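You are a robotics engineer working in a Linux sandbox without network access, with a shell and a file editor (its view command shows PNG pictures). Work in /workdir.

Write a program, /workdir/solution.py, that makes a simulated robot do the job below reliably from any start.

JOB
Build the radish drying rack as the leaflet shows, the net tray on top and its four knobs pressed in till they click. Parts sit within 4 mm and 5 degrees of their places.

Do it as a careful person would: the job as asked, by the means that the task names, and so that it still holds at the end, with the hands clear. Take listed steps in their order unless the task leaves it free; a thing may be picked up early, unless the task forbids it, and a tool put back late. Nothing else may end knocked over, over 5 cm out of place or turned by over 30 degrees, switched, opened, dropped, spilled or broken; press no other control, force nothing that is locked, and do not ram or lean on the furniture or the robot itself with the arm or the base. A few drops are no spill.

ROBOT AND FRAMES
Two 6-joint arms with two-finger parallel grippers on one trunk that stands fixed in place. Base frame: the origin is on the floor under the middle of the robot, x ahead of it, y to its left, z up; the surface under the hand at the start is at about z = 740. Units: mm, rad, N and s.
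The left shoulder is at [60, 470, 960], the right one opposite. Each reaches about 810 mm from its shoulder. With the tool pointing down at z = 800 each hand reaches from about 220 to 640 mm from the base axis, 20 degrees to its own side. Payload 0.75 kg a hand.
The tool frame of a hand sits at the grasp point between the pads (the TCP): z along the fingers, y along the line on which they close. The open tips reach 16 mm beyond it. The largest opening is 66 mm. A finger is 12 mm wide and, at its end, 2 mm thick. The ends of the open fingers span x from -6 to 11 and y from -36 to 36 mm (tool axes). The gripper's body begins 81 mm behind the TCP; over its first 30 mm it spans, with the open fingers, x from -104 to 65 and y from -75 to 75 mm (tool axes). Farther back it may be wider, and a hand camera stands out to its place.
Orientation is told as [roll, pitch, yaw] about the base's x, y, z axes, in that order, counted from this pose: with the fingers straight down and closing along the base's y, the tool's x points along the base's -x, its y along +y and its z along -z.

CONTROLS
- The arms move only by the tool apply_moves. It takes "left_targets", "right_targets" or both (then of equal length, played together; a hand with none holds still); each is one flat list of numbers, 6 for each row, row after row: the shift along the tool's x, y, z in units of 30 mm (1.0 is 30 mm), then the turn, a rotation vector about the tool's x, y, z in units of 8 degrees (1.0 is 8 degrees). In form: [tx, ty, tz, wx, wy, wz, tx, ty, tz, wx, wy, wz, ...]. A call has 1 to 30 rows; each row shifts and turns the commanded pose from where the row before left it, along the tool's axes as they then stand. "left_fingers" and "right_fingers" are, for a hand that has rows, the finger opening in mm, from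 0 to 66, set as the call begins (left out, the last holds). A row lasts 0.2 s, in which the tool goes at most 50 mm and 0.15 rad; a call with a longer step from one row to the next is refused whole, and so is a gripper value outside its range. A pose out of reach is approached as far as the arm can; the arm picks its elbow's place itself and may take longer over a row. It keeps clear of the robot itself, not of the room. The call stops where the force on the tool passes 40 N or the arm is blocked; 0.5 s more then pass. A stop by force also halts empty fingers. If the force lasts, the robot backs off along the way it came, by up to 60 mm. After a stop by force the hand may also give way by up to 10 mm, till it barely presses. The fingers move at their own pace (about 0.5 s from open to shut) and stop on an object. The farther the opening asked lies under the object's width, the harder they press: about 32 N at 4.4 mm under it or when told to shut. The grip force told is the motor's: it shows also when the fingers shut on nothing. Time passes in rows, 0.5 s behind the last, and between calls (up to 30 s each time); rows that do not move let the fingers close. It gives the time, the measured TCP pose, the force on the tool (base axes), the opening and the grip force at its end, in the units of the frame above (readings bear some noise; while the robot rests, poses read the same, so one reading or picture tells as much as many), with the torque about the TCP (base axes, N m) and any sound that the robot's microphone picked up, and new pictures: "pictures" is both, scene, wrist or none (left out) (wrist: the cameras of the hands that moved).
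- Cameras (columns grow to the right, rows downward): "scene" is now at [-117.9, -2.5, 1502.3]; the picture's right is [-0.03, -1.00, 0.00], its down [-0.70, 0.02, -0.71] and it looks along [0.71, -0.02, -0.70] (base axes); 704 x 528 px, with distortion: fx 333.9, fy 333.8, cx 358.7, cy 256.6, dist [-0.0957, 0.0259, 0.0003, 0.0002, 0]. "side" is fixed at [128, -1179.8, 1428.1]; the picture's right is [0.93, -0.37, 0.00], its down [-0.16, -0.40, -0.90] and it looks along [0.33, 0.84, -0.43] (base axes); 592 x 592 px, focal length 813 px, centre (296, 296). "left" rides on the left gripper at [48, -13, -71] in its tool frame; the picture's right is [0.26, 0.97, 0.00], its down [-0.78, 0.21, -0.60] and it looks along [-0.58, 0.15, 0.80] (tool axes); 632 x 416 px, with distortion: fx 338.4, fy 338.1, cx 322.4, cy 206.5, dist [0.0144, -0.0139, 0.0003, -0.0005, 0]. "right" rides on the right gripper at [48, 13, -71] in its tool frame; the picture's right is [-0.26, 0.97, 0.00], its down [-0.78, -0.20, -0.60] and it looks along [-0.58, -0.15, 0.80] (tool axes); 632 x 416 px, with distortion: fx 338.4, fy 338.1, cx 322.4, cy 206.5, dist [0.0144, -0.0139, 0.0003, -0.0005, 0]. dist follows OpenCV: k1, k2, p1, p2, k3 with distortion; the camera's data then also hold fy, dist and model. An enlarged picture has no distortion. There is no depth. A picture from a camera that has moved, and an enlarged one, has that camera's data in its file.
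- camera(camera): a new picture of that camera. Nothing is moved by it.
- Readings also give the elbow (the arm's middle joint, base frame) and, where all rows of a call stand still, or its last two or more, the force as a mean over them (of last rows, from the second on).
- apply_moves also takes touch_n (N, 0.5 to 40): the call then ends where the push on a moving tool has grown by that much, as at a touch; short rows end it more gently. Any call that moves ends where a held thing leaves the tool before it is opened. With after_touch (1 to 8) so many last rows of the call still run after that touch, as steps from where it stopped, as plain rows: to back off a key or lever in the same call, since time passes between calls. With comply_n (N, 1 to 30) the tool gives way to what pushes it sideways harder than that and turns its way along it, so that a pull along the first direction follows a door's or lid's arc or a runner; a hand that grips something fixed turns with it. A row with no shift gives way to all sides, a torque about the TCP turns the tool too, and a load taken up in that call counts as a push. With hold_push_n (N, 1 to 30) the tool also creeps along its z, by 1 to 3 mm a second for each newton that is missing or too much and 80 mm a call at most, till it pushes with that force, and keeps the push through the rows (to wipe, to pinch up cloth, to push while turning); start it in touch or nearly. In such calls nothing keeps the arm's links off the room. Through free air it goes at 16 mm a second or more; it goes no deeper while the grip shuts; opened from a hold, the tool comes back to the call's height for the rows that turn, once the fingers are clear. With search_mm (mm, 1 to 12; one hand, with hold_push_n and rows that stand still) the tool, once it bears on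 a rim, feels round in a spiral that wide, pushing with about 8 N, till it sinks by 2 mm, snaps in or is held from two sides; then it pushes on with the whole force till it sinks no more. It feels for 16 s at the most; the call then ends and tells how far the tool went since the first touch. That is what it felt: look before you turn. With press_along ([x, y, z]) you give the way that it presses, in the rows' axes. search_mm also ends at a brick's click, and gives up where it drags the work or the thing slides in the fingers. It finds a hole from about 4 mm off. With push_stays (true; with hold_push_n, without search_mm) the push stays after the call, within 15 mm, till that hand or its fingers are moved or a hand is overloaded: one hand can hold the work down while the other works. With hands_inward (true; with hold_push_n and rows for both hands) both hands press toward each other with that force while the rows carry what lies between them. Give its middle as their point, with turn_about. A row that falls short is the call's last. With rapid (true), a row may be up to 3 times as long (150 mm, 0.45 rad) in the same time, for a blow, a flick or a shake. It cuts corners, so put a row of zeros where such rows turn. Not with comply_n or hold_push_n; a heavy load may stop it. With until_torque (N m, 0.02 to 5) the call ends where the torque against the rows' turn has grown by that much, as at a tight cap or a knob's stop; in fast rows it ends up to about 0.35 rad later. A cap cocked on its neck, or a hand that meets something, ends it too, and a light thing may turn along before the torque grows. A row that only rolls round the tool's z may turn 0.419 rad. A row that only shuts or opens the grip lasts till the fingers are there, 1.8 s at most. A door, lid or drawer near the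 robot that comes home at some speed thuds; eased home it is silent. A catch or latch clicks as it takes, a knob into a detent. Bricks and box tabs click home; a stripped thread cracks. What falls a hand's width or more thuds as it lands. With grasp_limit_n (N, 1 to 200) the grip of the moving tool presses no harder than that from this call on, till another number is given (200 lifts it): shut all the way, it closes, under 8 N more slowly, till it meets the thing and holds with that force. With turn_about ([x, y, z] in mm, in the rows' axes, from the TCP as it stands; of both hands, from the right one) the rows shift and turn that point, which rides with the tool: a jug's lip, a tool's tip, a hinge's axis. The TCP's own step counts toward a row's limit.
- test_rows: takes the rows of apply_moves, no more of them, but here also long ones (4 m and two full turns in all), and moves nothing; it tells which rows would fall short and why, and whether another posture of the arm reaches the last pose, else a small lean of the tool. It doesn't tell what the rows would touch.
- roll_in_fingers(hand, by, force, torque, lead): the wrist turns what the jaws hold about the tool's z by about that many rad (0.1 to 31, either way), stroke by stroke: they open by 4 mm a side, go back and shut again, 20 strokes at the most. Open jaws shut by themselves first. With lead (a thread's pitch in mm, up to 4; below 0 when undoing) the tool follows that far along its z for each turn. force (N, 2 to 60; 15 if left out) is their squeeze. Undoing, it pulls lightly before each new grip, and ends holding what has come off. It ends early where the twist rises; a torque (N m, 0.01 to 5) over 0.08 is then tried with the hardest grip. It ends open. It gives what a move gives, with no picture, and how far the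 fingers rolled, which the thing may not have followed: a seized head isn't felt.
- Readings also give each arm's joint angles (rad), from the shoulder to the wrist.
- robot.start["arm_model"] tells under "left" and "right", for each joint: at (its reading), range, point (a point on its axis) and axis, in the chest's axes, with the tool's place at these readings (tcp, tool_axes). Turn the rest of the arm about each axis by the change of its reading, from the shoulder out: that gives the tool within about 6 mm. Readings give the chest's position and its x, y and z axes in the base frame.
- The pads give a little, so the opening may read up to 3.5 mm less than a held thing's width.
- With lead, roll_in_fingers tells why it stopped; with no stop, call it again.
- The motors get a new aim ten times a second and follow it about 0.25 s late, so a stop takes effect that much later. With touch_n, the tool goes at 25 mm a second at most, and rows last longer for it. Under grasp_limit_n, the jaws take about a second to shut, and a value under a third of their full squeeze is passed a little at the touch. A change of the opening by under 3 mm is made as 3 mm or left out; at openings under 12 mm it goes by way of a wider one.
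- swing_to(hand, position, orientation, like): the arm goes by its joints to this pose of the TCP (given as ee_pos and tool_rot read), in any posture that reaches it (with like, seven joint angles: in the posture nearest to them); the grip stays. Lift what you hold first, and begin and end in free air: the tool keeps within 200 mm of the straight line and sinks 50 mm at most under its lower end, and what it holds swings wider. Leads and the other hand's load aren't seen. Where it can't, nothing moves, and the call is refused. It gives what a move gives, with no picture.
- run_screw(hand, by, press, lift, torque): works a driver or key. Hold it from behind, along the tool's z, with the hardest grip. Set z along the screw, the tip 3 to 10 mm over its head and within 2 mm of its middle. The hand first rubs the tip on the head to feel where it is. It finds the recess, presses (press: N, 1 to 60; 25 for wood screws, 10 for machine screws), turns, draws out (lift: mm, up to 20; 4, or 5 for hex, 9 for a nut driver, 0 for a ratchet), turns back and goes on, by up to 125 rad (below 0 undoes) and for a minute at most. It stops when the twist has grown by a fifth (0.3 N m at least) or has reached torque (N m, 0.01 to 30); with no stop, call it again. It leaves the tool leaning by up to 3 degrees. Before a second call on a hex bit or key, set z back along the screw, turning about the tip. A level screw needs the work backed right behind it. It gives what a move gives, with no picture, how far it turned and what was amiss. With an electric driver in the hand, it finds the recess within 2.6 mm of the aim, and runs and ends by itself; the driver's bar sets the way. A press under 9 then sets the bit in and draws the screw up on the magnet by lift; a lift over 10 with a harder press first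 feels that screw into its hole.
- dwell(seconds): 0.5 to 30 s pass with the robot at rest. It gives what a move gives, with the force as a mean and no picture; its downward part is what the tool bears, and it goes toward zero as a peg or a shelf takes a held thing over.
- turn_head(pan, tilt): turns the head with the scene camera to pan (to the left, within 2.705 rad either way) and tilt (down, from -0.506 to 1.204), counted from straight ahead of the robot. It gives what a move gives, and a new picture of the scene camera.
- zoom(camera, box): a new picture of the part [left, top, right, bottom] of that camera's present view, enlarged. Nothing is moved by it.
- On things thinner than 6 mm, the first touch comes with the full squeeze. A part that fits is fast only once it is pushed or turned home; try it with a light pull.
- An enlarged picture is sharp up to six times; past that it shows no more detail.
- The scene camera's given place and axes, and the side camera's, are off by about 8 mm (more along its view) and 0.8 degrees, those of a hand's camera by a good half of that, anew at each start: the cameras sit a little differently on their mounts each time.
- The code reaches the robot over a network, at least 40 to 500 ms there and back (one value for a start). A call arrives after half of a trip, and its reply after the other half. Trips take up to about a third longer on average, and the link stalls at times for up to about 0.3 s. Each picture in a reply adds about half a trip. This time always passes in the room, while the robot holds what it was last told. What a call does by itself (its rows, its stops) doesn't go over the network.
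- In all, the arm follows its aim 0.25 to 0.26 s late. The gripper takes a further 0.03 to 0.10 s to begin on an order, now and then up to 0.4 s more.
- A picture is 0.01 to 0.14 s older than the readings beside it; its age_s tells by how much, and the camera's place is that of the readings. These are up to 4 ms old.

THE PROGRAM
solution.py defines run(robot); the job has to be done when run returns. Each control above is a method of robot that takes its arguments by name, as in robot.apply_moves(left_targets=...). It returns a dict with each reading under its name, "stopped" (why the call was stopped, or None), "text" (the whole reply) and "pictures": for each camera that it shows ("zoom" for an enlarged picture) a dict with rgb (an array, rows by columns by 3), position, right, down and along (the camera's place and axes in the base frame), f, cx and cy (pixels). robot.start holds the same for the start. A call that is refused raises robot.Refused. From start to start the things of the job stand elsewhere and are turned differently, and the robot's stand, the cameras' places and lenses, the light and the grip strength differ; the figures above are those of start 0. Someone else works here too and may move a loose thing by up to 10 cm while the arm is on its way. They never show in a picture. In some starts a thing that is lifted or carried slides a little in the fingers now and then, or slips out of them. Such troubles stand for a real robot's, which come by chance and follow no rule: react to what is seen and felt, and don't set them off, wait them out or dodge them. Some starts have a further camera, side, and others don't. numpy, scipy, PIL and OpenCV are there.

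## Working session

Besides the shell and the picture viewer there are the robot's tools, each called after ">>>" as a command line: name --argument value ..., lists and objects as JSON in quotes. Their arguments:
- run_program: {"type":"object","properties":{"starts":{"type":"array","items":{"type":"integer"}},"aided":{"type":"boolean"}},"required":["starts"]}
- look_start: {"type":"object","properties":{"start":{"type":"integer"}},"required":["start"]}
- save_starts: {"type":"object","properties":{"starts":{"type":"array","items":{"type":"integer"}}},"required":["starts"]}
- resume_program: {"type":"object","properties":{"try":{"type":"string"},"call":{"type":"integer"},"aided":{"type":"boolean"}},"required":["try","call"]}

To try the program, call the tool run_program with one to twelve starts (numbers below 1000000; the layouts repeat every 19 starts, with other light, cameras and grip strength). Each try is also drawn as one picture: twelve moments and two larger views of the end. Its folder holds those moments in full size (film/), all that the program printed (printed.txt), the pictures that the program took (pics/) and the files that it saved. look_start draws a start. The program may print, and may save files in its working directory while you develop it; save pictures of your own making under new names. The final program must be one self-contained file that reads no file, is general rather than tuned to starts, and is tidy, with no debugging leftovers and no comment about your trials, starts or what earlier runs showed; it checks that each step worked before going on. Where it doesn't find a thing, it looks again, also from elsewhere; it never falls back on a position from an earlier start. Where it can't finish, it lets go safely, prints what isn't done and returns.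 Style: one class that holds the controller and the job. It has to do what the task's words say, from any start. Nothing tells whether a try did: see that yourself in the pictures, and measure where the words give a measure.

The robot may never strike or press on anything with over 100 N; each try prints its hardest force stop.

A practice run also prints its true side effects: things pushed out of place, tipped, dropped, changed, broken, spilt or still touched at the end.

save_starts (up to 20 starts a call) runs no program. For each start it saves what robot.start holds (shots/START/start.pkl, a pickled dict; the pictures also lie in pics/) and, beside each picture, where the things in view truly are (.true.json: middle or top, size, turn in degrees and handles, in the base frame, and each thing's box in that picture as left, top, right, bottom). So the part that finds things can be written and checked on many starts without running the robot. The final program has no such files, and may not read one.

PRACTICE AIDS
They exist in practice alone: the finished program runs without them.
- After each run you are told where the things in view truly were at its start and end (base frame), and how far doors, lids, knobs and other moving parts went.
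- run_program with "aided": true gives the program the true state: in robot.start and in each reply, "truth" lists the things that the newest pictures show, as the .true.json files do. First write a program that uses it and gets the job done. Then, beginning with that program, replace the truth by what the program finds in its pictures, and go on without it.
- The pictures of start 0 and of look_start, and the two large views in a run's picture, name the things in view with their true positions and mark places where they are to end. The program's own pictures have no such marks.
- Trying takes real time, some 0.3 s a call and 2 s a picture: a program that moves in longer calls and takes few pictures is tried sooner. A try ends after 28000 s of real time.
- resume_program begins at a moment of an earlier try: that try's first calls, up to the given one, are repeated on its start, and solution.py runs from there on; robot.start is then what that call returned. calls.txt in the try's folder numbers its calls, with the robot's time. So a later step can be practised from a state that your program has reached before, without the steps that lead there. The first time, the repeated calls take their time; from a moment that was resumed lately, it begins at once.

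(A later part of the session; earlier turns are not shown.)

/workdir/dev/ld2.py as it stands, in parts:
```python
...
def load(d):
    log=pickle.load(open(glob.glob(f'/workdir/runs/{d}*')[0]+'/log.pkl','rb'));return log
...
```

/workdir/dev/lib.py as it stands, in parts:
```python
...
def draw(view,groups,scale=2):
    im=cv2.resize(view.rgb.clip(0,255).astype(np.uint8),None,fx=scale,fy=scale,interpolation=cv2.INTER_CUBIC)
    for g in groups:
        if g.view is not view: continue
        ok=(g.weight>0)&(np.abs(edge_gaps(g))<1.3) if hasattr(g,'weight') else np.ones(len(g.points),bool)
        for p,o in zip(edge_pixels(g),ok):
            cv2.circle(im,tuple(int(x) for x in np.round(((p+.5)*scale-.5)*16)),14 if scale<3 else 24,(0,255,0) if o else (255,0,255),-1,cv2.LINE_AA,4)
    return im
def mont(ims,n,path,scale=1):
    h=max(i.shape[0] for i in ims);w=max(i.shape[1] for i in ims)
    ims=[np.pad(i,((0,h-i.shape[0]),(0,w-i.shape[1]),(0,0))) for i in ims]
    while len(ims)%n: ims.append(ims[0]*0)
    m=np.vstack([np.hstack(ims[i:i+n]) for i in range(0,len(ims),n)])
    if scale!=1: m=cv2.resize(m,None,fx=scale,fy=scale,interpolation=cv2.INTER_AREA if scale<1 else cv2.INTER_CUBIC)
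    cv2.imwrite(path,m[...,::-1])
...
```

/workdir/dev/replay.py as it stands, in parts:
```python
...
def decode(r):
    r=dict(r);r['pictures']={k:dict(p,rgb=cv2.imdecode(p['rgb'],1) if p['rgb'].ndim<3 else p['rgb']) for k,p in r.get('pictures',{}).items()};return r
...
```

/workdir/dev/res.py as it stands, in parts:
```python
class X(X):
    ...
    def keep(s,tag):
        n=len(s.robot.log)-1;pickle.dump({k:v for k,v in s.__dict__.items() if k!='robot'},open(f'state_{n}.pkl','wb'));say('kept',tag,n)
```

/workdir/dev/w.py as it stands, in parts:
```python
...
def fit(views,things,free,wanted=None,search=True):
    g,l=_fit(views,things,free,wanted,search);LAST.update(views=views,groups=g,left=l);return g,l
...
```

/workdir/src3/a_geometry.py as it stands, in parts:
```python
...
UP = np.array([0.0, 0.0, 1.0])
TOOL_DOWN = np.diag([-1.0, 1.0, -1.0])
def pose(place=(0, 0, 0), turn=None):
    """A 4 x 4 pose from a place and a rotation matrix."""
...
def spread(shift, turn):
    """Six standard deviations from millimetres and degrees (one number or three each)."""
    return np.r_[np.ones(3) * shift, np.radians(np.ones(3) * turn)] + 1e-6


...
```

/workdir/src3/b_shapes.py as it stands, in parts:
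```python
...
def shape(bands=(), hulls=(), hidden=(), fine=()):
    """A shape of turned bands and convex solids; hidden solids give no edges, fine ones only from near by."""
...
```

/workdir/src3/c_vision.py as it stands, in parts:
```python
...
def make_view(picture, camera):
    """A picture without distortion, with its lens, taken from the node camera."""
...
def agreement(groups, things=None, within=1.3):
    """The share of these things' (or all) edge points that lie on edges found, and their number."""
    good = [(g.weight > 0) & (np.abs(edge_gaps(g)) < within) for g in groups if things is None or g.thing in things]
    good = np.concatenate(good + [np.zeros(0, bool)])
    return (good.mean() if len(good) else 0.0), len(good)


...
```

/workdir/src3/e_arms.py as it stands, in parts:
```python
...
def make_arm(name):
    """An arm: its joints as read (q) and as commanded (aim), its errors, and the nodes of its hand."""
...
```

```bash
cd /workdir; cat > my/n3.py <<'E'
import sys;sys.path.insert(0,'dev')
from lib import *
from replay import decode
ims=[];keep=[]
for D in sorted(glob.glob('/workdir/runs/069*')+glob.glob('/workdir/runs/068*')+glob.glob('/workdir/runs/063*')):
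    log=pickle.load(open(D+'/log.pkl','rb'))
    for name in('left','right'):
        L=[(n,r) for n,(_,k,r) in enumerate(log[:75]) if n and name in r.get('pictures',{}) and r[name+'_gripper_width']>60][:7]
        keep.append((D[-11:],name,[(n,r[name+'_gripper_width'],r['pictures'][name]) for n,r in L]))
    del log
pickle.dump(keep,open('my/fingers.pkl','wb'))
E
python my/n3.py; cat > my/n4.py <<'E'
import sys;sys.path.insert(0,'dev')
from lib import *
from replay import decode
ims=[]
for d,name,L in pickle.load(open('my/fingers.pkl','rb')):
    res=[]
    for n,w,p in L:
        arm=make_arm(name);arm.hand.T=pose((400,0,1000),TOOL_DOWN);C=arm.camera.T
        for side,f in zip((-1,1),arm.fingers): f.T=pose((0,side*w/2,0))
        view=make_view(decode({'pictures':{0:p}})['pictures'][0],arm.camera)
        for doubt in (spread((3, 3, 6), 0.4), spread(1, 0.3)):
            g,l=fit([view], arm.fingers, [(arm.camera, doubt)])
        res.append('%5.1f %5.1f %5.1f %.2f'%(*(arm.camera.T-C)[:3,3],agreement(g)[0]))
        if d.endswith('94') and name=='left': ims.append(draw(view,g,1.3))
    print(d,name[0],' | '.join(res))
mont(ims[:4],2,'my/a.png')
E
python my/n4.py
```

```text
063_start88 l   2.4  -2.5  -7.3 0.91 |   2.4  -2.5  -7.3 0.85 |   2.4  -2.5  -7.3 0.81 |   2.4  -2.5  -7.3 0.79 |   2.4  -2.5  -7.3 0.90 |   2.4  -2.5  -7.3 0.78 |   2.5  -2.5  -7.3 0.85
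063_start88 r   3.4   3.9  -7.3 0.76 |   3.4   3.9  -7.3 0.70 |   3.3   3.9  -7.3 0.77 |   3.3   3.9  -7.3 0.86 |   3.3   3.9  -7.2 0.90 |   3.3   3.9  -7.3 0.93 |   1.2   1.6   1.3 0.59
063_start89 l  -0.7  -3.7   4.8 0.90 |  -0.8  -3.7   4.8 0.86 |  -0.8  -3.7   4.8 0.78 |  -0.8  -3.7   4.7 0.83 |  -0.8  -3.7   4.8 0.95 |  -0.8  -3.7   4.7 0.91 |  -0.8  -3.7   4.8 0.76
063_start89 r  -2.1  -0.9  -3.6 0.71 |  -4.8  -3.9   3.7 0.65 |  -2.1  -1.1  -3.6 0.88 |  -2.0  -1.0  -3.5 0.66 |  -2.1  -1.0  -3.5 0.93 |  -1.9  -1.2  -3.5 0.64 |  -2.0  -1.0  -3.5 0.69
063_start90 l   2.7   5.1   2.4 0.87 |   2.7   5.2   2.4 0.77 |   2.7   5.2   2.3 0.75 |   2.7   5.2   2.5 0.64 |   2.6   5.0   2.4 0.98 |   2.7   5.1   2.3 0.88 |   2.7   5.3   2.3 0.81
063_start90 r  -3.8   1.0   2.0 0.70 |  -3.8   0.9   2.0 0.64 |  -3.9   1.4   1.9 0.76 |  -4.0   1.5   1.9 0.95 |  -4.0   1.4   1.9 0.84 |  -4.0   1.3   1.9 0.64 |  -3.9   1.4   1.9 0.76
063_start91 l   3.6  -3.0 -10.5 0.94 |   3.6  -3.0 -10.5 0.87 |   3.6  -3.0 -10.4 0.82 |   3.5  -2.9 -10.5 0.63 |   3.5  -3.0 -10.5 0.84 |   3.6  -3.0 -10.5 0.87 |   3.6  -2.9 -10.5 0.82
063_start91 r   0.5  -0.5   0.2 0.93 |   0.5  -0.5   0.2 0.85 |   0.5  -0.5   0.2 0.89 |   0.4  -0.5   0.2 0.79 |   0.4  -0.5   0.2 0.78 |   0.4  -0.5   0.2 0.69 |   0.5  -0.4   0.2 0.72
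063_start92 l   2.8   1.8  -3.0 0.89 |   2.7   1.9  -3.1 0.93 |   2.8   1.7  -3.1 0.79 |   2.7   1.8  -2.9 0.82 |   2.7   1.8  -3.1 0.84 |   2.8   1.9  -3.0 0.84 |   2.8   1.7  -3.0 0.72
063_start92 r   1.3   0.6  -4.4 0.90 |   1.3   0.5  -4.5 0.82 |   1.4   0.6  -4.2 0.90 |   1.3   0.6  -4.5 0.82 |   1.3   0.4  -4.5 0.84 |   1.1   0.3  -4.5 0.60 |   1.2   0.4  -4.7 0.58
063_start93 l   3.4   0.4  -1.7 0.92 |   3.4   0.3  -1.7 0.78 |   3.3   0.4  -1.7 0.93 |   3.4   0.5  -1.7 0.62 |   3.4   0.4  -1.7 0.90 |   3.4   0.4  -1.7 0.86 |   3.4   0.4  -1.7 0.88
063_start93 r   0.5   2.3  -4.1 0.85 |   0.5   2.3  -4.1 0.83 |   0.4   2.1  -4.1 0.88 |   0.4   2.3  -4.1 0.87 |   0.4   2.2  -4.2 0.77 |   0.4   2.4  -4.1 0.79 |  -1.6  -0.5   4.3 0.57
068_start88 l   2.4  -2.5  -7.3 0.91 |   2.4  -2.5  -7.3 0.88 |   2.4  -2.5  -7.2 0.81 |   2.4  -2.5  -7.3 0.79 |   2.4  -2.5  -7.3 0.87 |   2.4  -2.5  -7.3 0.78 |   2.5  -2.5  -7.3 0.86
068_start88 r   3.4   3.9  -7.3 0.77 |   3.4   3.9  -7.2 0.70 |   3.3   3.9  -7.3 0.78 |   3.3   3.9  -7.3 0.86 |   3.3   3.9  -7.2 0.89 |   3.3   3.9  -7.3 0.94 |   1.2   1.6   1.3 0.58
068_start89 l  -0.7  -3.7   4.8 0.89 |  -0.8  -3.7   4.8 0.86 |  -0.8  -3.7   4.7 0.78 |  -0.8  -3.7   4.7 0.84 |  -0.8  -3.7   4.8 0.94 |  -0.8  -3.7   4.7 0.91 |  -0.8  -3.7   4.8 0.76
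068_start89 r  -2.1  -0.9  -3.6 0.68 |  -4.8  -4.0   3.7 0.65 |  -2.1  -1.1  -3.6 0.89 |  -2.1  -1.0  -3.5 0.66 |  -2.1  -1.0  -3.5 0.93 |  -1.9  -1.1  -3.5 0.62 |  -2.0  -1.0  -3.5 0.71
068_start91 l   3.6  -3.0 -10.5 0.94 |   3.6  -3.0 -10.5 0.86 |   1.8   0.2  -3.4 0.76 |   3.5  -2.9 -10.5 0.62 |   3.5  -3.0 -10.5 0.84 |   3.6  -3.0 -10.6 0.88 |   3.6  -2.9 -10.5 0.83
068_start91 r   0.4  -0.5   0.2 0.94 |   0.5  -0.5   0.2 0.87 |   0.5  -0.5   0.2 0.87 |   0.4  -0.5   0.2 0.82 |   0.4  -0.5   0.2 0.79 |   0.5  -0.5   0.2 0.70 |   0.5  -0.5   0.2 0.71
068_start93 l   3.4   0.4  -1.7 0.93 |   3.4   0.3  -1.7 0.77 |   3.3   0.4  -1.7 0.94 |   3.4   0.5  -1.6 0.62 |   3.4   0.4  -1.7 0.90 |   3.4   0.4  -1.7 0.87 |   3.4   0.4  -1.7 0.88
068_start93 r   0.5   2.3  -4.1 0.85 |   0.5   2.4  -4.0 0.84 |   0.4   2.1  -4.1 0.88 |   0.4   2.3  -4.1 0.87 |   0.4   2.2  -4.2 0.79 |   0.5   2.4  -4.1 0.79 |   0.5   2.2  -4.1 0.62
069_start88 l   2.4  -2.5  -7.3 0.91 |   2.4  -2.5  -7.3 0.86 |   2.4  -2.5  -7.2 0.82 |   2.4  -2.5  -7.3 0.79 |   2.4  -2.5  -7.3 0.90 |   2.4  -2.5  -7.3 0.77 |   2.5  -2.5  -7.3 0.85
069_start88 r   3.3   3.9  -7.3 0.79 |   3.4   3.9  -7.2 0.72 |   3.3   3.9  -7.3 0.79 |   3.3   3.9  -7.3 0.86 |   3.3   3.9  -7.3 0.87 |   3.3   3.9  -7.3 0.94 |   1.2   1.6   1.3 0.58
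069_start89 l  -0.7  -3.7   4.8 0.90 |  -0.8  -3.7   4.8 0.85 |  -0.8  -3.7   4.8 0.77 |  -0.8  -3.7   4.7 0.83 |  -0.8  -3.7   4.8 0.95 |  -0.8  -3.7   4.7 0.91 |  -0.8  -3.7   4.8 0.75
069_start89 r  -2.1  -0.9  -3.5 0.70 |  -4.8  -4.0   3.7 0.65 |  -2.1  -1.1  -3.6 0.89 |  -2.1  -1.0  -3.5 0.68 |  -2.1  -1.0  -3.5 0.92 |  -2.0  -1.1  -3.5 0.62 |  -1.9  -1.1  -3.5 0.71
069_start91 l   3.6  -3.0 -10.5 0.94 |   3.6  -3.0 -10.5 0.86 |   3.6  -3.0 -10.5 0.82 |   3.5  -2.9 -10.5 0.63 |   3.5  -3.0 -10.5 0.84 |   3.6  -3.0 -10.6 0.88 |   3.6  -2.9 -10.4 0.81
069_start91 r   0.4  -0.4   0.2 0.91 |   0.5  -0.5   0.2 0.87 |   0.5  -0.5   0.2 0.89 |   0.4  -0.5   0.2 0.79 |   0.4  -0.5   0.2 0.77 |   0.4  -0.5   0.2 0.68 |   0.5  -0.4   0.2 0.72
069_start94 l   0.4   3.7   5.5 0.76 |   0.4   3.5   6.0 0.66 |   2.7   0.5  -2.6 0.57 |   2.7   0.4  -2.6 0.55 |   2.8  -0.3  -1.8 0.78 |   2.5  -0.3  -1.9 0.90 |   2.9   0.5  -1.5 0.52
069_start94 r  -3.4   2.2   5.4 0.92 |  -3.4   2.3   5.5 0.83 |  -3.4   2.2   5.4 0.91 |  -3.5   2.2   5.4 0.82 |  -3.4   2.3   5.5 0.79 |  -3.4   2.2   5.4 0.81 |  -3.4   2.2   5.4 0.72
069_start95 l  -4.6  -2.4   8.6 0.68 |  -4.6  -2.5   8.7 0.78 |  -4.6  -2.5   8.6 0.90 |  -4.6  -2.3   8.5 0.59 |  -4.6  -2.5   8.7 0.78 |  -4.6  -2.4   8.7 0.87 |  -4.6  -2.4   8.6 0.79
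069_start95 r  -1.1   1.5   0.6 0.89 |  -1.1   1.4   0.6 0.87 |  -1.1   1.4   0.6 0.84 |  -1.1   1.4   0.6 0.86 |  -1.1   1.5   0.6 0.91 |  -1.1   1.4   0.6 0.85 |  -1.1   1.3   0.5 0.68
069_start96 l   5.9  -0.4   0.8 0.71 |   5.9  -0.5   0.9 0.81 |   5.9  -0.5   1.0 0.90 |   5.9  -0.3   0.9 0.83 |   5.9  -0.4   0.8 0.80 |   6.0  -0.4   0.9 0.76 |   6.0  -0.4   0.9 0.81
069_start96 r   7.0   1.1  -1.2 0.85 |   7.0   1.1  -1.1 0.82 |   7.0   1.1  -1.2 0.82 |   7.0   1.1  -1.1 0.79 |   7.0   1.1  -1.2 0.79 |   7.0   1.1  -1.1 0.79
069_start97 l   3.3  -0.9   3.8 0.91 |   3.2  -0.9   3.8 0.90 |   3.3  -0.9   3.8 0.89 |   3.3  -0.9   3.9 0.77 |   3.2  -0.9   3.8 0.92 |   3.3  -0.9   3.9 0.76 |   3.3  -0.8   3.8 0.89
069_start97 r  -7.0   1.1   6.6 0.90 |  -7.0   1.1   6.6 0.79 |  -7.0   1.1   6.7 0.89 |  -7.0   1.1   6.6 0.79 |  -7.0   1.2   6.8 0.79 |  -7.0   1.1   6.7 0.80 |  -7.0   1.2   6.7 0.82
069_start98 l   0.0   2.5  -1.3 0.79 |   0.1   2.5  -1.2 0.85 |   0.1   2.5  -1.1 0.82 |   0.1   2.6  -1.2 0.83 |   0.1   2.4  -1.1 0.90 |   0.1   2.4  -1.2 0.87 |   0.2   2.7  -1.3 0.70
069_start98 r   1.6  -3.6   0.5 0.84 |   1.6  -3.6   0.6 0.81 |   1.6  -3.7   0.6 0.84 |   1.6  -3.6   0.6 0.97 |   1.6  -3.6   0.6 0.88 |   1.7  -3.6   0.7 0.86 |   1.7  -3.7   0.6 0.75
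```

View /workdir/my/a.png

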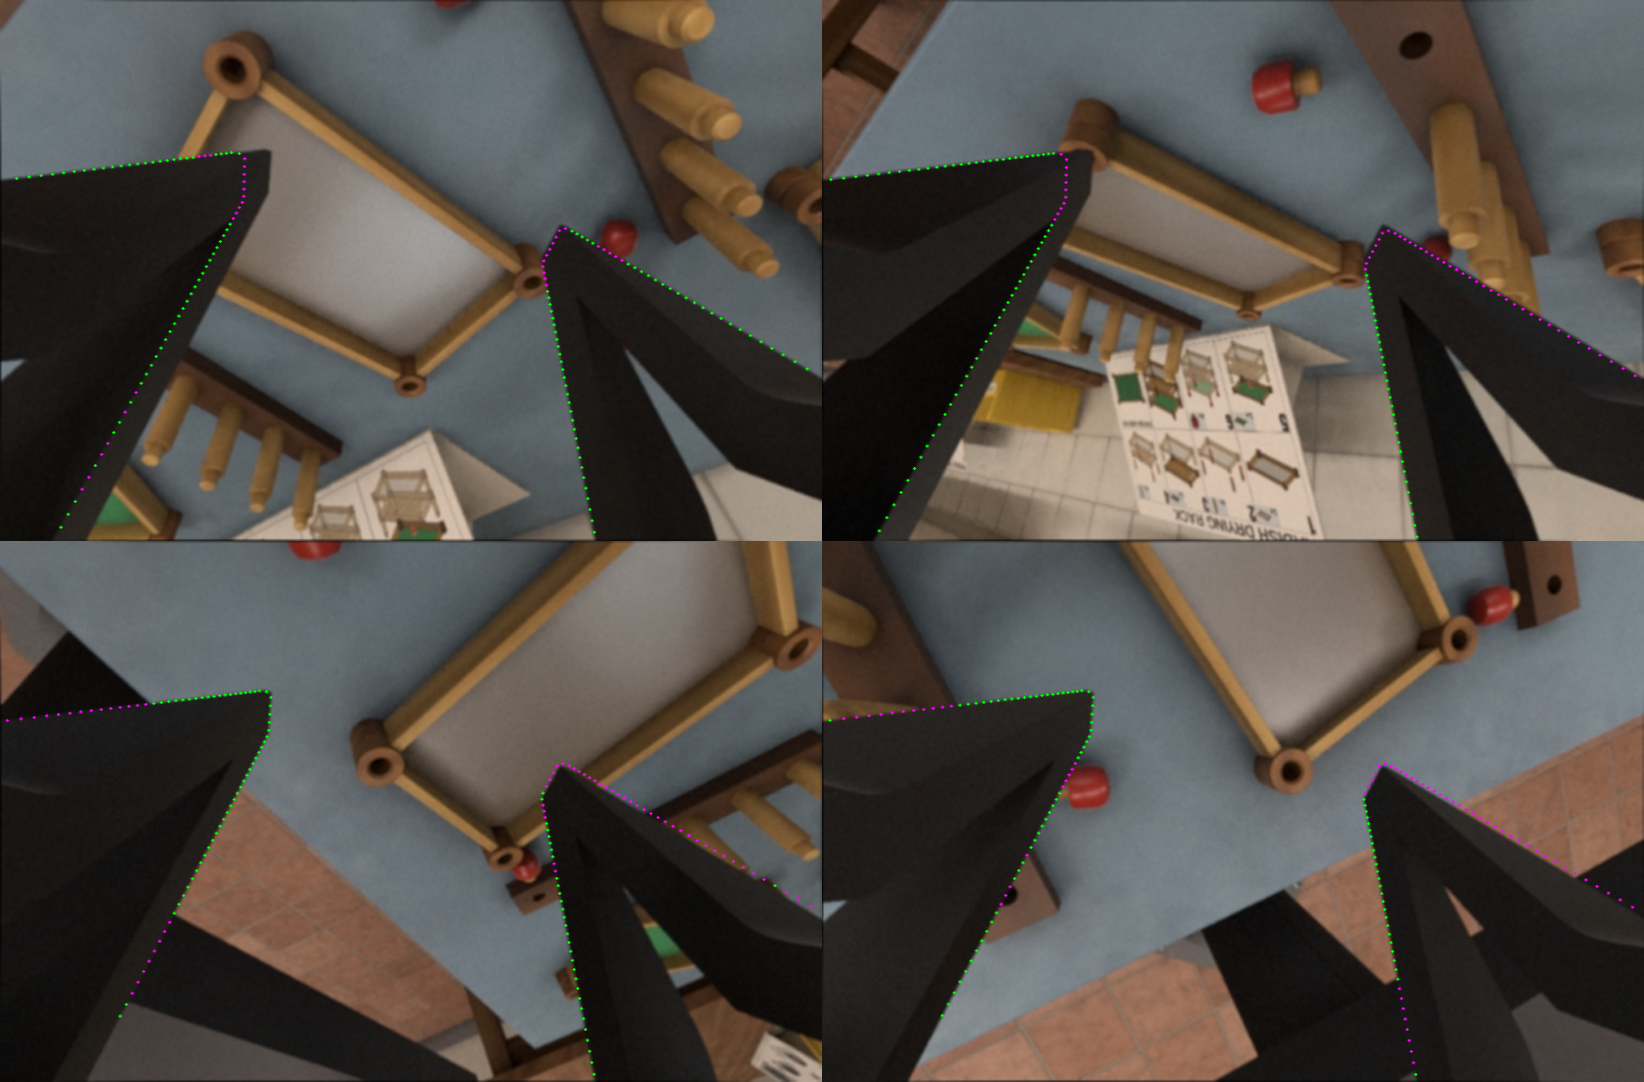

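```bash
cd /workdir; cat > my/n4.py <<'E'
import sys;sys.path.insert(0,'dev')
from lib import *
from replay import decode
ims=[];seen=set()
for d,name,L in pickle.load(open('my/fingers.pkl','rb')):
    if (d[-2:],name) in seen: continue
    seen.add((d[-2:],name))
    res=[]
    arm=make_arm(name);arm.hand.T=pose((400,0,1000),TOOL_DOWN);C=arm.camera.T
    for side,f in zip((-1,1),arm.fingers): f.T=pose((0,side*L[0][1]/2,0))
    views=[make_view(decode({'pictures':{0:p}})['pictures'][0],arm.camera) for n,w,p in L]
    view=views[0];view.rgb=np.median([v.rgb for v in views],0);t0=time.time();best=(0,)
    for z in (0,-5,5,-10,10):
        arm.camera.T=C@pose(z*UP)
        for doubt in (spread((3, 3, 2), 0.4), spread(1, 0.3)):
            g,l=fit([view], arm.fingers, [(arm.camera, doubt)])
        res.append('%5.1f %5.1f %5.1f %.2f'%(*(arm.camera.T-C)[:3,3],agreement(g)[0]))
        if agreement(g)[0]>best[0]: best=(agreement(g)[0],draw(view,g,1))
    ims.append(best[1])
    print(d,name[0],len(L),' | '.join(res),f'{time.time()-t0:.1f}')
mont(ims[10:16],3,'my/a.png')
E
python my/n4.py
```

```text
063_start88 l 7   0.3   0.2   1.2 0.60 |   2.5  -2.5  -7.3 0.98 |  -2.6  -4.1   4.3 0.69 |   2.5  -2.5  -7.4 0.98 |  -2.1  -4.0   8.0 0.61 0.6
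063_start88 r 7   1.2   1.6   1.4 0.68 |   3.4   3.9  -7.3 0.97 |  -1.9   5.7   4.9 0.64 |   3.4   3.8  -7.4 0.97 |  -2.5   3.0   9.6 0.66 0.6
063_start89 l 7  -0.8  -3.7   4.7 0.98 |   3.2  -2.6  -3.7 0.48 |  -0.8  -3.7   4.8 0.98 |   5.3  -2.0  -8.3 0.47 |  -0.8  -3.8   4.8 0.98 0.5
063_start89 r 7  -2.0  -1.0  -3.6 0.99 |  -2.0  -1.1  -3.7 0.99 |  -3.6   0.2   1.8 0.71 |  -0.1  -2.6  -9.3 0.71 |  -6.5   0.9   7.8 0.64 0.5
063_start90 l 7   2.7   5.1   2.3 0.99 |   4.5   3.6  -2.7 0.54 |   2.7   5.1   2.4 0.99 |   7.4   1.5  -7.9 0.45 |  -1.7   3.2  12.0 0.62 0.5
063_start90 r 7  -3.9   1.4   1.9 0.97 |  -1.6  -0.5  -5.2 0.70 |  -4.0   1.4   1.9 0.97 |   1.0  -1.0 -10.7 0.48 |  -3.9   1.5   1.9 0.97 0.5
063_start91 l 7   1.3  -0.0  -2.4 0.65 |   2.3  -0.7  -5.8 0.71 |  -0.8  -4.0   5.2 0.55 |   3.6  -3.0 -10.6 1.00 |  -4.9  -5.2   8.7 0.54 0.5
063_start91 r 7   0.5  -0.5   0.3 0.92 |   0.5  -0.5   0.2 0.92 |   0.5  -0.4   0.3 0.92 |   4.5  -2.3  -8.7 0.43 |  -1.8  -3.5   9.4 0.62 0.5
063_start92 l 7   2.7   1.9  -3.1 0.99 |   2.7   1.9  -3.1 0.99 |  -0.2   4.5   4.0 0.70 |   2.7   1.9  -3.1 0.99 |   0.2   4.5   7.0 0.67 0.5
063_start92 r 7   1.4   0.6  -4.5 0.95 |   1.3   0.6  -4.5 0.95 |  -1.4  -2.3   1.8 0.60 |   2.8  -0.4  -8.9 0.68 |  -2.8   2.1   9.9 0.48 0.5
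063_start93 l 7   3.4   0.3  -1.7 1.00 |   3.4   0.4  -1.8 1.00 |   1.3  -0.6   4.6 0.62 |   3.4   0.5  -1.8 1.00 |  -1.7  -1.6  10.4 0.52 0.8
063_start93 r 7   0.4   2.4  -4.1 0.83 |   0.4   2.3  -4.1 0.82 |  -1.7  -0.4   4.3 0.68 |   1.6   3.5  -7.9 0.57 |  -2.9  -2.1   9.2 0.41 0.7
069_start94 l 7   2.7  -0.2  -1.8 0.91 |   2.7   0.4  -2.6 0.67 |   0.4   3.8   5.5 0.72 |   5.0   1.5  -7.9 0.64 |  -2.9  -1.6   9.7 0.46 0.5
069_start94 r 7  -3.4   2.2   5.4 0.95 |   1.2   0.4  -5.0 0.50 |  -3.4   2.3   5.4 0.95 |   3.1  -0.3  -9.6 0.50 |  -3.4   2.3   5.5 0.95 0.5
069_start95 l 7  -0.9  -0.9  -0.5 0.45 |   1.1  -0.1  -5.1 0.45 |  -4.6  -2.4   8.6 0.95 |   3.0   0.6  -9.6 0.44 |  -4.6  -2.4   8.6 0.95 0.5
069_start95 r 7  -1.1   1.4   0.5 0.97 |  -1.1   1.3   0.5 0.97 |  -1.1   1.4   0.6 0.97 |   2.2  -0.1  -8.3 0.61 |  -3.6  -1.5   7.2 0.62 0.6
069_start96 l 7   6.0  -0.5   0.9 0.97 |   6.0  -0.4   0.9 0.97 |   3.1   2.4   6.9 0.67 |   7.9   1.2  -4.0 0.70 |   0.8  -1.9  10.8 0.58 0.5
069_start96 r 6   7.0   1.1  -1.1 0.97 |   7.0   1.1  -1.2 0.97 |   1.8   2.6   9.1 0.66 |   7.0   1.0  -1.2 0.97 |   0.4   3.1  11.9 0.50 0.5
069_start97 l 7   3.3  -0.9   3.7 0.98 |   3.3  -0.8   3.7 0.98 |   3.3  -0.9   3.8 0.98 |   8.4   0.9  -6.4 0.48 |   0.5   1.7   9.7 0.63 0.5
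069_start97 r 7  -3.6  -0.4  -2.0 0.49 |  -1.8  -1.2  -6.6 0.49 |  -7.0   1.1   6.6 0.97 |   0.1  -1.9 -11.2 0.49 |  -7.0   1.2   6.7 0.97 0.5
069_start98 l 7   0.2   2.4  -1.2 0.97 |   0.2   2.5  -1.2 0.97 |   0.2   2.4  -1.1 0.97 |   2.5   4.4  -8.8 0.67 |  -3.0   6.0   7.4 0.71 0.5
069_start98 r 7   1.6  -3.7   0.6 0.99 |   1.6  -3.7   0.5 0.99 |   1.6  -3.6   0.6 0.99 |   5.8  -5.3  -7.9 0.46 |  -2.8  -1.5  10.8 0.54 0.5
```

View /workdir/my/a.png

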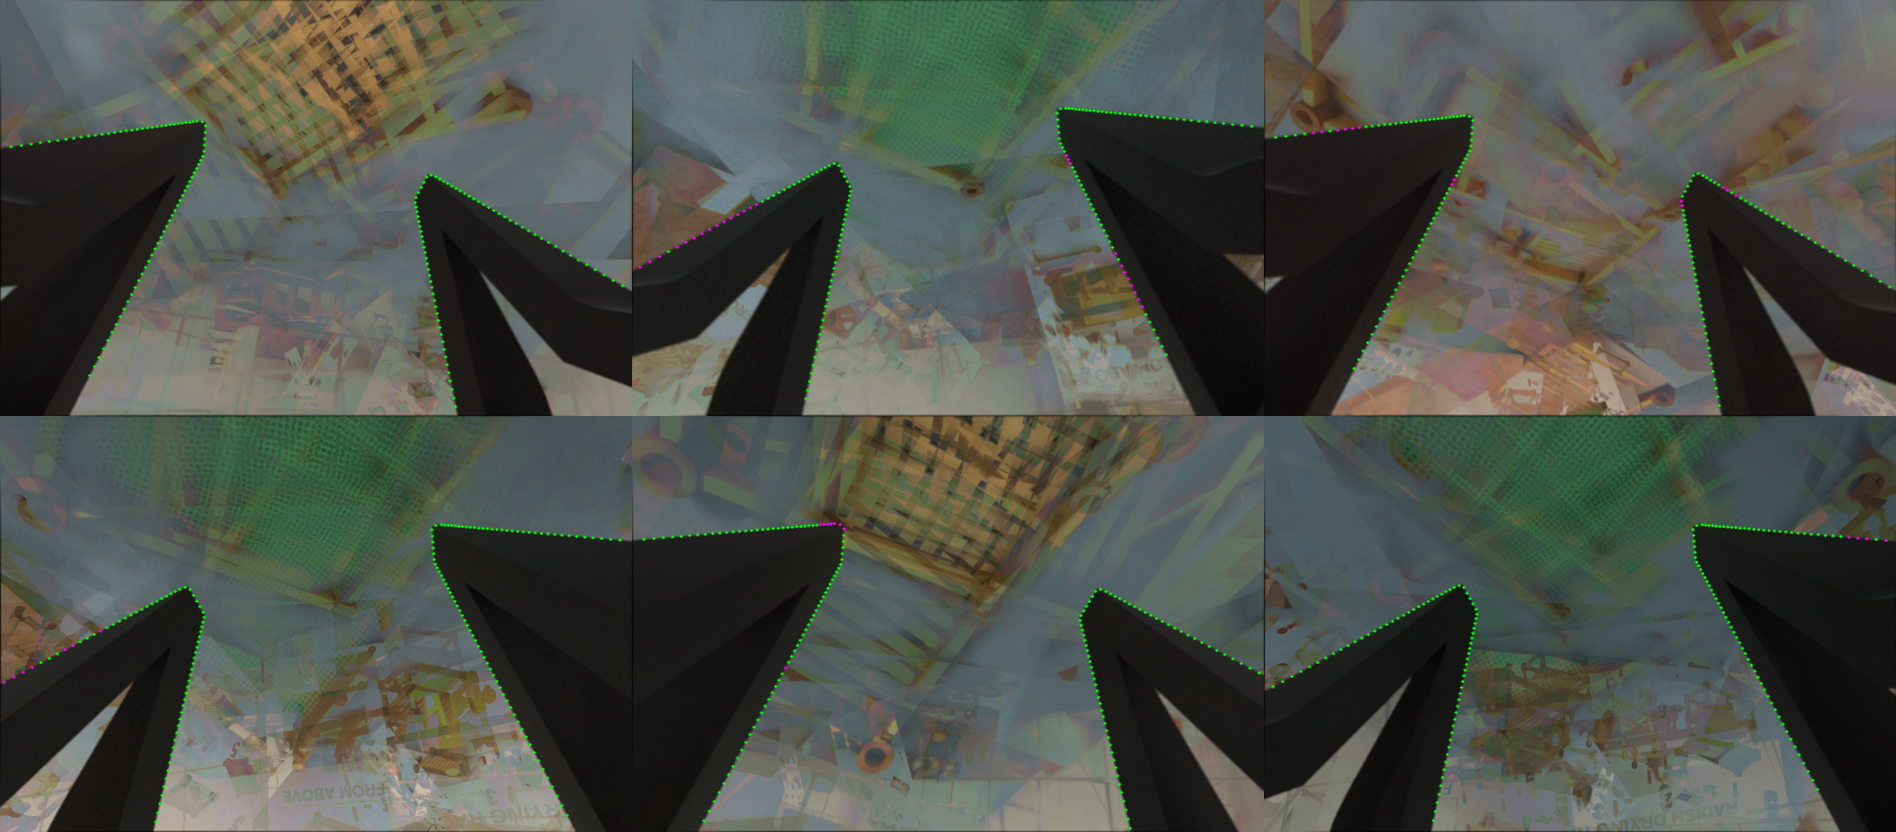

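```bash
cd /workdir; grep -E "survey|MOVE|!!!|HEARD|PUT|left" runs/069_start96/dbg.txt | cut -c1-330 | head -60; cat my/s1.py; grep -n turn_head runs/069_start96/calls.txt | cut -c1-60 | head -20
```

```text
[10 15s] survey {} net tray 516,-511,0; slatted tray 663,323,0; drip tray 587,-58,-0; board 506,122,0; board 502,-273,0; knob 358,-68,12; knob 439,51,12; knob 419,-149,12; knob 451,-312,12 built 1
[26 74s] calibrated left 7 res 1.0 0.5 0.5 0.1 0.2 0.1 err -0.6 0.0 -0.3 0.4 -0.9 -1.9 | -5.3 0.5 0.5 -0.0 0.2 -0.1
[46 133s] survey {} net tray 516,-511,0; slatted tray 663,323,-0; drip tray 587,-58,0; board 503,-273,-0; board 506,122,-0; knob 359,-68,12; knob 439,51,12; knob 419,-149,12; knob 451,-312,12 built 1
[46 133s] MOVE knob 358.5 -68.0 751.6 -> 410.0 280.0 751.6 left cost 1.5 tilt-in-hand 78
[78 210s] MOVE knob 439.1 51.3 751.6 -> 450.0 480.0 751.6 left cost 1.1 tilt-in-hand 90
[108 281s] MOVE knob 418.8 -148.8 751.6 -> 370.0 -720.0 751.6 right cost 0.8 tilt-in-hand 90
[157 423s] survey {} net tray 516,-511,0; slatted tray 663,323,0; drip tray 439,-46,0; board 503,-273,-0; board 506,122,0; knob 370,-728,12; knob 410,285,12; knob 450,482,12; knob 451,-312,12 built 1
[157 423s] MOVE post 481.5 122.6 756.0 -> 507.3 63.9 772.0 left cost 0.9 tilt-in-hand 18
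[191 476s]   left OK -110.4 68.2 32.2 tilt 0.6
[191 476s] MOVE post 529.4 122.7 756.0 -> 369.9 65.6 772.0 left cost 1.4 tilt-in-hand 26
[224 517s]   left OK -110.1 -67.9 32.3 tilt 1.2
[224 517s] MOVE post 478.6 -272.4 756.0 -> 504.9 -155.0 772.0 right cost 0.9 tilt-in-hand 18
[261 568s] !!! the post is not where it was < look<look<leave<leave<move<move<fill_corner
[279 622s] survey {'post': 2} net tray 516,-511,0; slatted tray 663,323,0; drip tray 440,-45,0; board 503,-273,0; board 506,122,0; knob 370,-728,12; knob 410,285,12; knob 450,482,12; knob 451,-312,12; post 562,-163,9 built 1
[279 622s] MOVE post 562.3 -162.7 749.5 -> 390.0 -640.0 749.5 right cost 1.7 tilt-in-hand 115
[290 639s] !!! the post slipped out of the right hand < send<slide<lift<lift<move<move<lay_aside
[306 684s] survey {} net tray 516,-511,0; slatted tray 663,323,-0; drip tray 440,-45,0; board 502,-273,0; board 506,122,0; knob 370,-728,12; knob 410,285,12; knob 449,482,12; knob 451,-312,12; post 489,-73,17; post 562,-157,9; post 497,-6,17 built 1
[306 684s] MOVE post 562.0 -157.3 749.5 -> 390.0 -640.0 749.5 right cost 1.6 tilt-in-hand 115
[339 736s] MOVE post 391.5 -635.3 750.7 -> 508.2 64.7 772.0 right cost 3.9 tilt-in-hand 51
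[396 837s]   left OK -109.8 67.7 32.8 tilt 0.2
[396 837s] MOVE post 577.7 121.2 756.0 -> 372.2 64.5 772.0 left cost 1.0 tilt-in-hand 18
[433 892s]   left OK -110.0 -68.0 32.2 tilt 0.7
[433 892s] MOVE post 526.5 -273.0 756.0 -> 507.1 -154.1 772.0 right cost 0.8 tilt-in-hand 18
[469 941s]   left OK 109.9 68.4 32.1 tilt 0.6
[469 941s] MOVE post 575.5 -273.5 756.0 -> 371.9 -155.4 772.0 right cost 0.9 tilt-in-hand 18
[505 985s]   left OK 109.9 -68.0 32.4 tilt 0.3
[523 1038s] survey {'post': 2} net tray 516,-511,0; slatted tray 663,323,0; drip tray 440,-45,0; board 501,-274,0; board 506,123,0; knob 370,-728,12; knob 410,285,12; knob 450,482,12; knob 451,-312,12 built 5
[523 1038s] MOVE slatted tray 663.1 322.9 740.0 -> 440.0 -45.3 830.0 left cost 2.6 tilt-in-hand 12
[537 1064s] !!! the slatted tray slipped out of the left hand < send<drive<travel<leave<leave<move<move
[557 1122s] survey {'post': 2} net tray 516,-511,0; slatted tray 610,345,-0; drip tray 440,-45,0; board 501,-274,0; board 506,123,0; knob 370,-728,12; knob 410,285,12; knob 449,482,12; knob 451,-312,12 built 5
[557 1122s] MOVE slatted tray 609.9 344.9 740.0 -> 440.0 -45.2 830.0 left cost 1.9 tilt-in-hand 0
[617 1198s]   left OK 0.0 0.1 90.4 tilt 0.0
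[636 1256s] survey {'post': 2} net tray 516,-511,0; drip tray 441,-46,0; board 501,-274,0; board 506,123,0; knob 370,-728,12; knob 410,285,12; knob 450,482,12; knob 451,-312,12 built 6
[636 1256s] MOVE post 625.8 121.2 756.0 -> 509.0 64.3 862.0 left cost 1.3 tilt-in-hand 26
[672 1306s]   left OK -110.1 68.0 32.0 tilt 0.3
[672 1306s] MOVE post 621.1 -274.3 756.0 -> 371.8 65.6 862.1 right cost 1.4 tilt-in-hand 34
[729 1380s]   left OK -110.1 -67.9 32.1 tilt 0.4
[729 1380s] !!! a post is not to be found < fill_corner<advance<advance
[748 1436s] survey {'post': 2} net tray 516,-511,0; drip tray 440,-45,0; board 501,-274,0; board 505,122,0; knob 370,-728,12; knob 410,285,12; knob 450,482,12; knob 451,-312,12 built 8
[748 1436s] !!! a post is not to be found < fill_corner<advance<advance
[766 1487s] survey {'post': 2} net tray 516,-511,0; drip tray 440,-45,-0; board 501,-274,0; board 505,122,0; knob 370,-728,12; knob 410,285,12; knob 450,482,12; knob 451,-312,12 built 8
[766 1487s] !!! a post is not to be found < fill_corner<advance<advance
[784 1538s] survey {'post': 2} net tray 516,-511,0; drip tray 440,-45,0; board 501,-274,0; board 505,122,0; knob 370,-728,12; knob 410,285,12; knob 450,482,12; knob 451,-312,12 built 8
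[784 1538s] !!! a post is not to be found < fill_corner<advance<advance
[802 1589s] survey {'post': 2} net tray 516,-511,0; drip tray 440,-45,0; board 501,-274,0; board 505,122,0; knob 370,-728,12; knob 410,285,12; knob 449,482,12; knob 451,-312,12 built 8
[802 1589s] !!! a post is not to be found < fill_corner<advance<advance
[820 1640s] survey {'post': 2} net tray 516,-511,0; drip tray 440,-46,0; board 501,-274,0; board 505,122,0; knob 370,-728,12; knob 410,285,12; knob 450,482,12; knob 451,-312,12 built 8
[820 1640s] !!! a post is not to be found < fill_corner<advance<advance
[838 1690s] survey {'post': 2} net tray 516,-511,0; drip tray 440,-45,-0; board 501,-274,0; board 505,122,0; knob 370,-728,12; knob 410,285,12; knob 450,482,12; knob 451,-312,12 built 8
[838 1690s] !!! a post is not to be found < fill_corner<advance<advance
[856 1742s] survey {'post': 2} net tray 516,-511,0; drip tray 440,-46,-0; board 501,-274,0; board 505,122,0; knob 370,-728,12; knob 410,285,12; knob 450,482,12; knob 451,-312,12 built 8
[856 1742s] !!! a post is not to be found < fill_corner<advance<advance
[874 1793s] survey {'post': 2} net tray 516,-511,0; drip tray 440,-45,0; board 501,-274,0; board 505,122,0; knob 370,-728,12; knob 410,285,12; knob 450,482,12; knob 451,-312,12 built 8
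[874 1793s] !!! a post is not to be found < fill_corner<advance<advance
# shows the survey view at a call of a run:  s1.py RUN call(of turn_head)
import sys;sys.path.insert(0,'/workdir/dev')
exec(open('/workdir/dev/lib.py').read())
import replay
def survey_view(d,N):
    D=glob.glob(f'/workdir/runs/{d}*')[0];log=pickle.load(open(D+'/log.pkl','rb'))
    assert log[N][0]=='turn_head',log[N][0]
    st=replay.state(d,N);tiles=[]
    k=N+1
    while log[k][0]=='zoom': tiles.append(replay.decode(log[k][2])['pictures']['zoom']);k+=1
    return st,balance(make_view(stitch(tiles),st['lens']))
if __name__=='__main__':
    st,view=survey_view(sys.argv[1],int(sys.argv[2]))
    bare,table=table_cells(view);things=find_kit(view,table,TRAYS,[b.T for b in of_kind(st["things"],"board")][:int(os.environ.get("K",2))])
    print([(t.kind,place_of(t).round()) for t in things if t.parent is None],len(things))
    g=visible_edges(view,things,things)
    for x in g: find_edges(x,2)
    cv2.imwrite('/workdir/my/a.png',draw(view,g,1)[...,::-1])
3:3 11.9 s turn_head
7:7 15.3 s turn_head
43:43 132.7 s turn_head
154:154 423.3 s turn_head
263:263 575.9 s turn_head
294:294 649.9 s turn_head
507:507 991.7 s turn_head
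541:541 1074.6 s turn_head
620:620 1209.7 s turn_head
732:732 1389.8 s turn_head
750:750 1441.4 s turn_head
768:768 1492.3 s turn_head
786:786 1543.1 s turn_head
804:804 1594.0 s turn_head
822:822 1644.7 s turn_head
840:840 1695.9 s turn_head
858:858 1747.3 s turn_head
```

```bash
cd /workdir; timeout 500 python my/s1.py 069_start96 507; python -c "
import cv2
a=cv2.imread('my/a.png');print(a.shape);h,w=a.shape[:2];cv2.imwrite('my/a.png',cv2.resize(a[:,int(w*.3):int(w*.75)],None,fx=1.4,fy=1.4))"
```

```text
[('net tray', array([ 516., -511.,  740.])), ('slatted tray', array([663., 323., 740.])), ('drip tray', array([440., -45., 740.])), ('board', array([ 501., -274.,  740.])), ('board', array([506., 123., 740.]))] 11
(559, 1890, 3)
```

View /workdir/my/a.png

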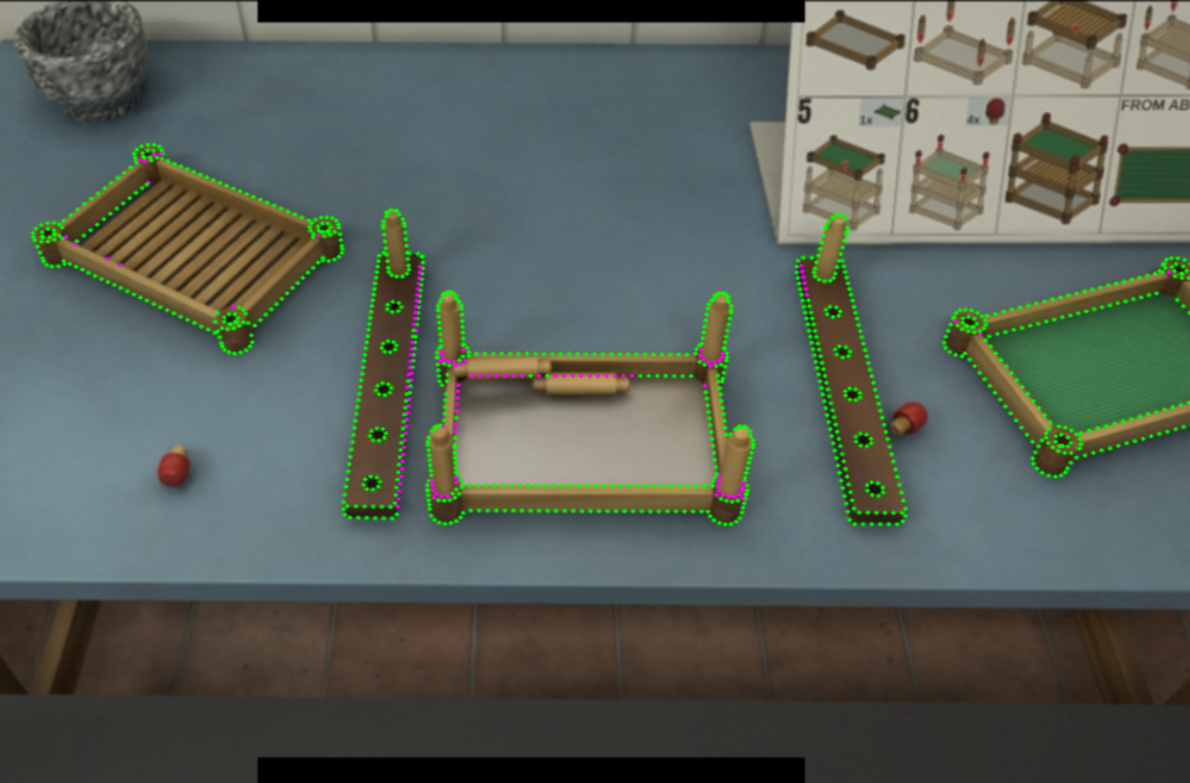

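```bash
cd /workdir; python - <<'E'
import glob,re,numpy as np
for f in sorted(glob.glob('runs/06[389]*/dbg.txt')):
    kind=None;out=[];first=False;ns=0
    for l in open(f):
        m=re.search(r'MOVE (\S+)( tray)? \S+ \S+ (\S+)',l)
        if m: kind=m[1]+('L' if m[1]=='post' and float(m[3])<753 else '');ns+=1
        if 'grip' in l: first=True
        m=re.search(r'\[(\d+).*hold (\S+) (\S+) (\S+) (\S+) (\S+) (\S+) a=(\S+)',l)
        if m and 'LEAN' not in l:
            v=np.array(m.groups()[1:7],float)
            free=('tray' in l or 'board' in l or first)
            if (np.hypot(v[0],v[2])>3 or abs(v[4])>3) and free: out.append(f'{m[1]}:{kind}{"*" if first else ""} {v[0]},{v[2]},{v[4]}° a{m[8]}')
            first=False
    print(f[5:16],ns,' | '.join(out))
E
```

```text
063_start88 17 856:knob* 0.8,-3.2,1.4° a0.66/90
063_start89 16 908:post 3.0,3.1,-0.1° a0.82/125 | 984:post 1.9,3.5,0.1° a0.61/114
063_start90 22 362:post -0.8,0.2,4.4° a0.84/146 | 1140:knob -2.2,4.3,1.6° a0.61/109
063_start91 17 212:post -0.7,0.2,3.6° a0.88/130 | 301:post -0.7,0.1,3.3° a0.82/129 | 423:post -0.8,0.6,3.7° a0.74/117 | 720:post -1.3,0.7,5.0° a0.82/124 | 779:post -0.9,0.2,4.3° a0.79/112 | 1172:post 0.8,3.2,-1.9° a0.45/86
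063_start92 19 
063_start93 20 
068_start88 10 
068_start89 69 177:post 0.8,3.3,-0.1° a0.81/128 | 295:post -0.0,-13.6,-13.5° a0.56/165 | 304:post 4.0,-1.2,-11.5° a0.65/124
068_start91 8 
068_start93 16 
069_start88 15 163:post* 0.4,-0.4,-3.1° a0.78/102
069_start89 18 
069_start91 17 
069_start94 23 301:slatted 0.5,3.0,-0.1° a0.90/375 | 570:net 1.5,6.3,0.0° a0.95/57 | 611:knob 0.1,-3.7,1.4° a0.63/100
069_start95 17 
069_start96 16 
069_start97 15 
069_start98 16 
```

```bash
cd /workdir; cp -r src src4; cat dev/sub.py; grep -h -B1 "  grip" runs/069*/dbg.txt | grep settle | sed -e 's/.*off \(.*\) F.*/\1/' | python -c "
import sys,numpy as np
a=np.array([l.split() for l in sys.stdin],float);d=np.linalg.norm(a,axis=1);print(len(d),np.sort(d)[-14:].round(1))"; grep -h -A3 "  grip" runs/069*/dbg.txt | grep "look.*  hold" | grep -v rel | sed -e 's/.*a=//' | sort | head -12 | tr '\n' ' '
```

```text
def sub(f,a,b):
    f='/workdir/'+f;s=open(f).read();assert s.count(a)==1,(f,a,s.count(a));open(f,'w').write(s.replace(a,b))
138 [ 2.3  2.3  2.3  2.6  3.5  3.5  4.1  5.2  5.9  6.3  6.4 12.9 14.2 21.3]
0.00/91 0.01/93 0.31/123 0.33/98 0.41/107 0.49/114 0.52/123 0.53/328 0.55/122 0.55/129 0.57/120 0.60/117 
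```

```bash
cd /workdir; grep -B1 "  grip" runs/069*/dbg.txt | grep settle | python -c "
import sys,re,numpy as np
for l in sys.stdin:
    v=np.array(re.search(r'off (.*) F',l)[1].split(),float)
    if np.linalg.norm(v)>2.2: print(l.strip())"; grep -A3 "  grip" runs/069*/dbg.txt | grep "look.*  hold" | grep -v rel | grep -E "a=0.[0-4]"
```

```text
runs/069_start88/dbg.txt-[654 1096s]     settle z=19.9 n=3 off -1.8 0.7 -1.8 F -1.0 1.3 2.8
runs/069_start89/dbg.txt-[360 798s]     settle z=29.1 n=3 off 1.6 0.1 1.6 F -0.7 -0.4 -0.6
runs/069_start89/dbg.txt-[638 1288s]     settle z=18.4 n=3 off 1.4 1.8 -0.3 F -1.5 -1.1 1.2
runs/069_start89/dbg.txt-[688 1381s]     settle z=18.4 n=3 off -2.2 -0.3 -0.3 F -0.5 -0.1 -0.8
runs/069_start91/dbg.txt-[54 179s]     settle z=18.4 n=3 off 1.1 -1.0 1.7 F -1.4 3.7 0.8
runs/069_start91/dbg.txt-[386 734s]     settle z=60.5 n=3 off -2.5 0.2 -2.4 F 3.9 -3.3 -0.8
runs/069_start94/dbg.txt-[55 181s]     settle z=18.4 n=0 off -0.6 -0.6 6.2 F -1.4 2.6 16.8
runs/069_start94/dbg.txt-[293 563s]     settle z=29.1 n=3 off 2.8 -0.9 2.9 F 0.7 0.1 1.0
runs/069_start94/dbg.txt-[368 673s]     settle z=20.0 n=3 off 2.3 1.4 2.3 F 6.5 -1.7 2.0
runs/069_start94/dbg.txt-[438 803s]     settle z=20.7 n=0 off 7.6 -3.3 19.6 F -5.7 3.9 16.9
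runs/069_start94/dbg.txt-[452 838s]     settle z=20.5 n=0 off 5.8 0.6 11.5 F -5.3 3.1 14.2
runs/069_start94/dbg.txt-[603 1079s]     settle z=18.4 n=0 off 2.4 -0.1 5.9 F -10.3 3.9 18.7
runs/069_start94/dbg.txt-[1037 1554s]     settle z=19.1 n=0 off 1.0 -0.7 5.8 F -0.9 -0.3 14.8
runs/069_start96/dbg.txt-[232 535s]     settle z=60.4 n=3 off 4.0 1.6 3.0 F -1.9 -1.2 1.3
runs/069_start97/dbg.txt-[133 355s]     settle z=20.7 n=0 off 4.1 -5.5 12.4 F -5.8 2.3 12.5
runs/069_start98/dbg.txt-[294 552s]     settle z=60.6 n=3 off -1.3 0.7 -1.7 F 1.2 -0.2 -3.9
runs/069_start89/dbg.txt-[488 1026s]   look r   hold -0.5 -0.9 0.2 -0.5 0.3 0.4 a=0.49/114
runs/069_start94/dbg.txt-[60 186s]   look l   hold 0.0 0.2 -0.1 -0.0 -0.0 -0.0 a=0.01/93
runs/069_start94/dbg.txt-[63 196s]   look l   hold -0.2 -0.1 -0.1 0.0 -0.1 -0.0 a=0.00/91
runs/069_start95/dbg.txt-[561 1005s]   look l   hold 0.5 -0.2 -0.6 -0.0 -0.1 -0.1 a=0.41/107
runs/069_start97/dbg.txt-[138 362s]   look l   hold -0.6 -5.8 0.1 1.5 -0.5 -2.0 a=0.31/123
runs/069_start98/dbg.txt-[501 863s]   look l   hold -0.3 -0.5 -0.1 0.1 -0.1 -0.0 a=0.33/98
```

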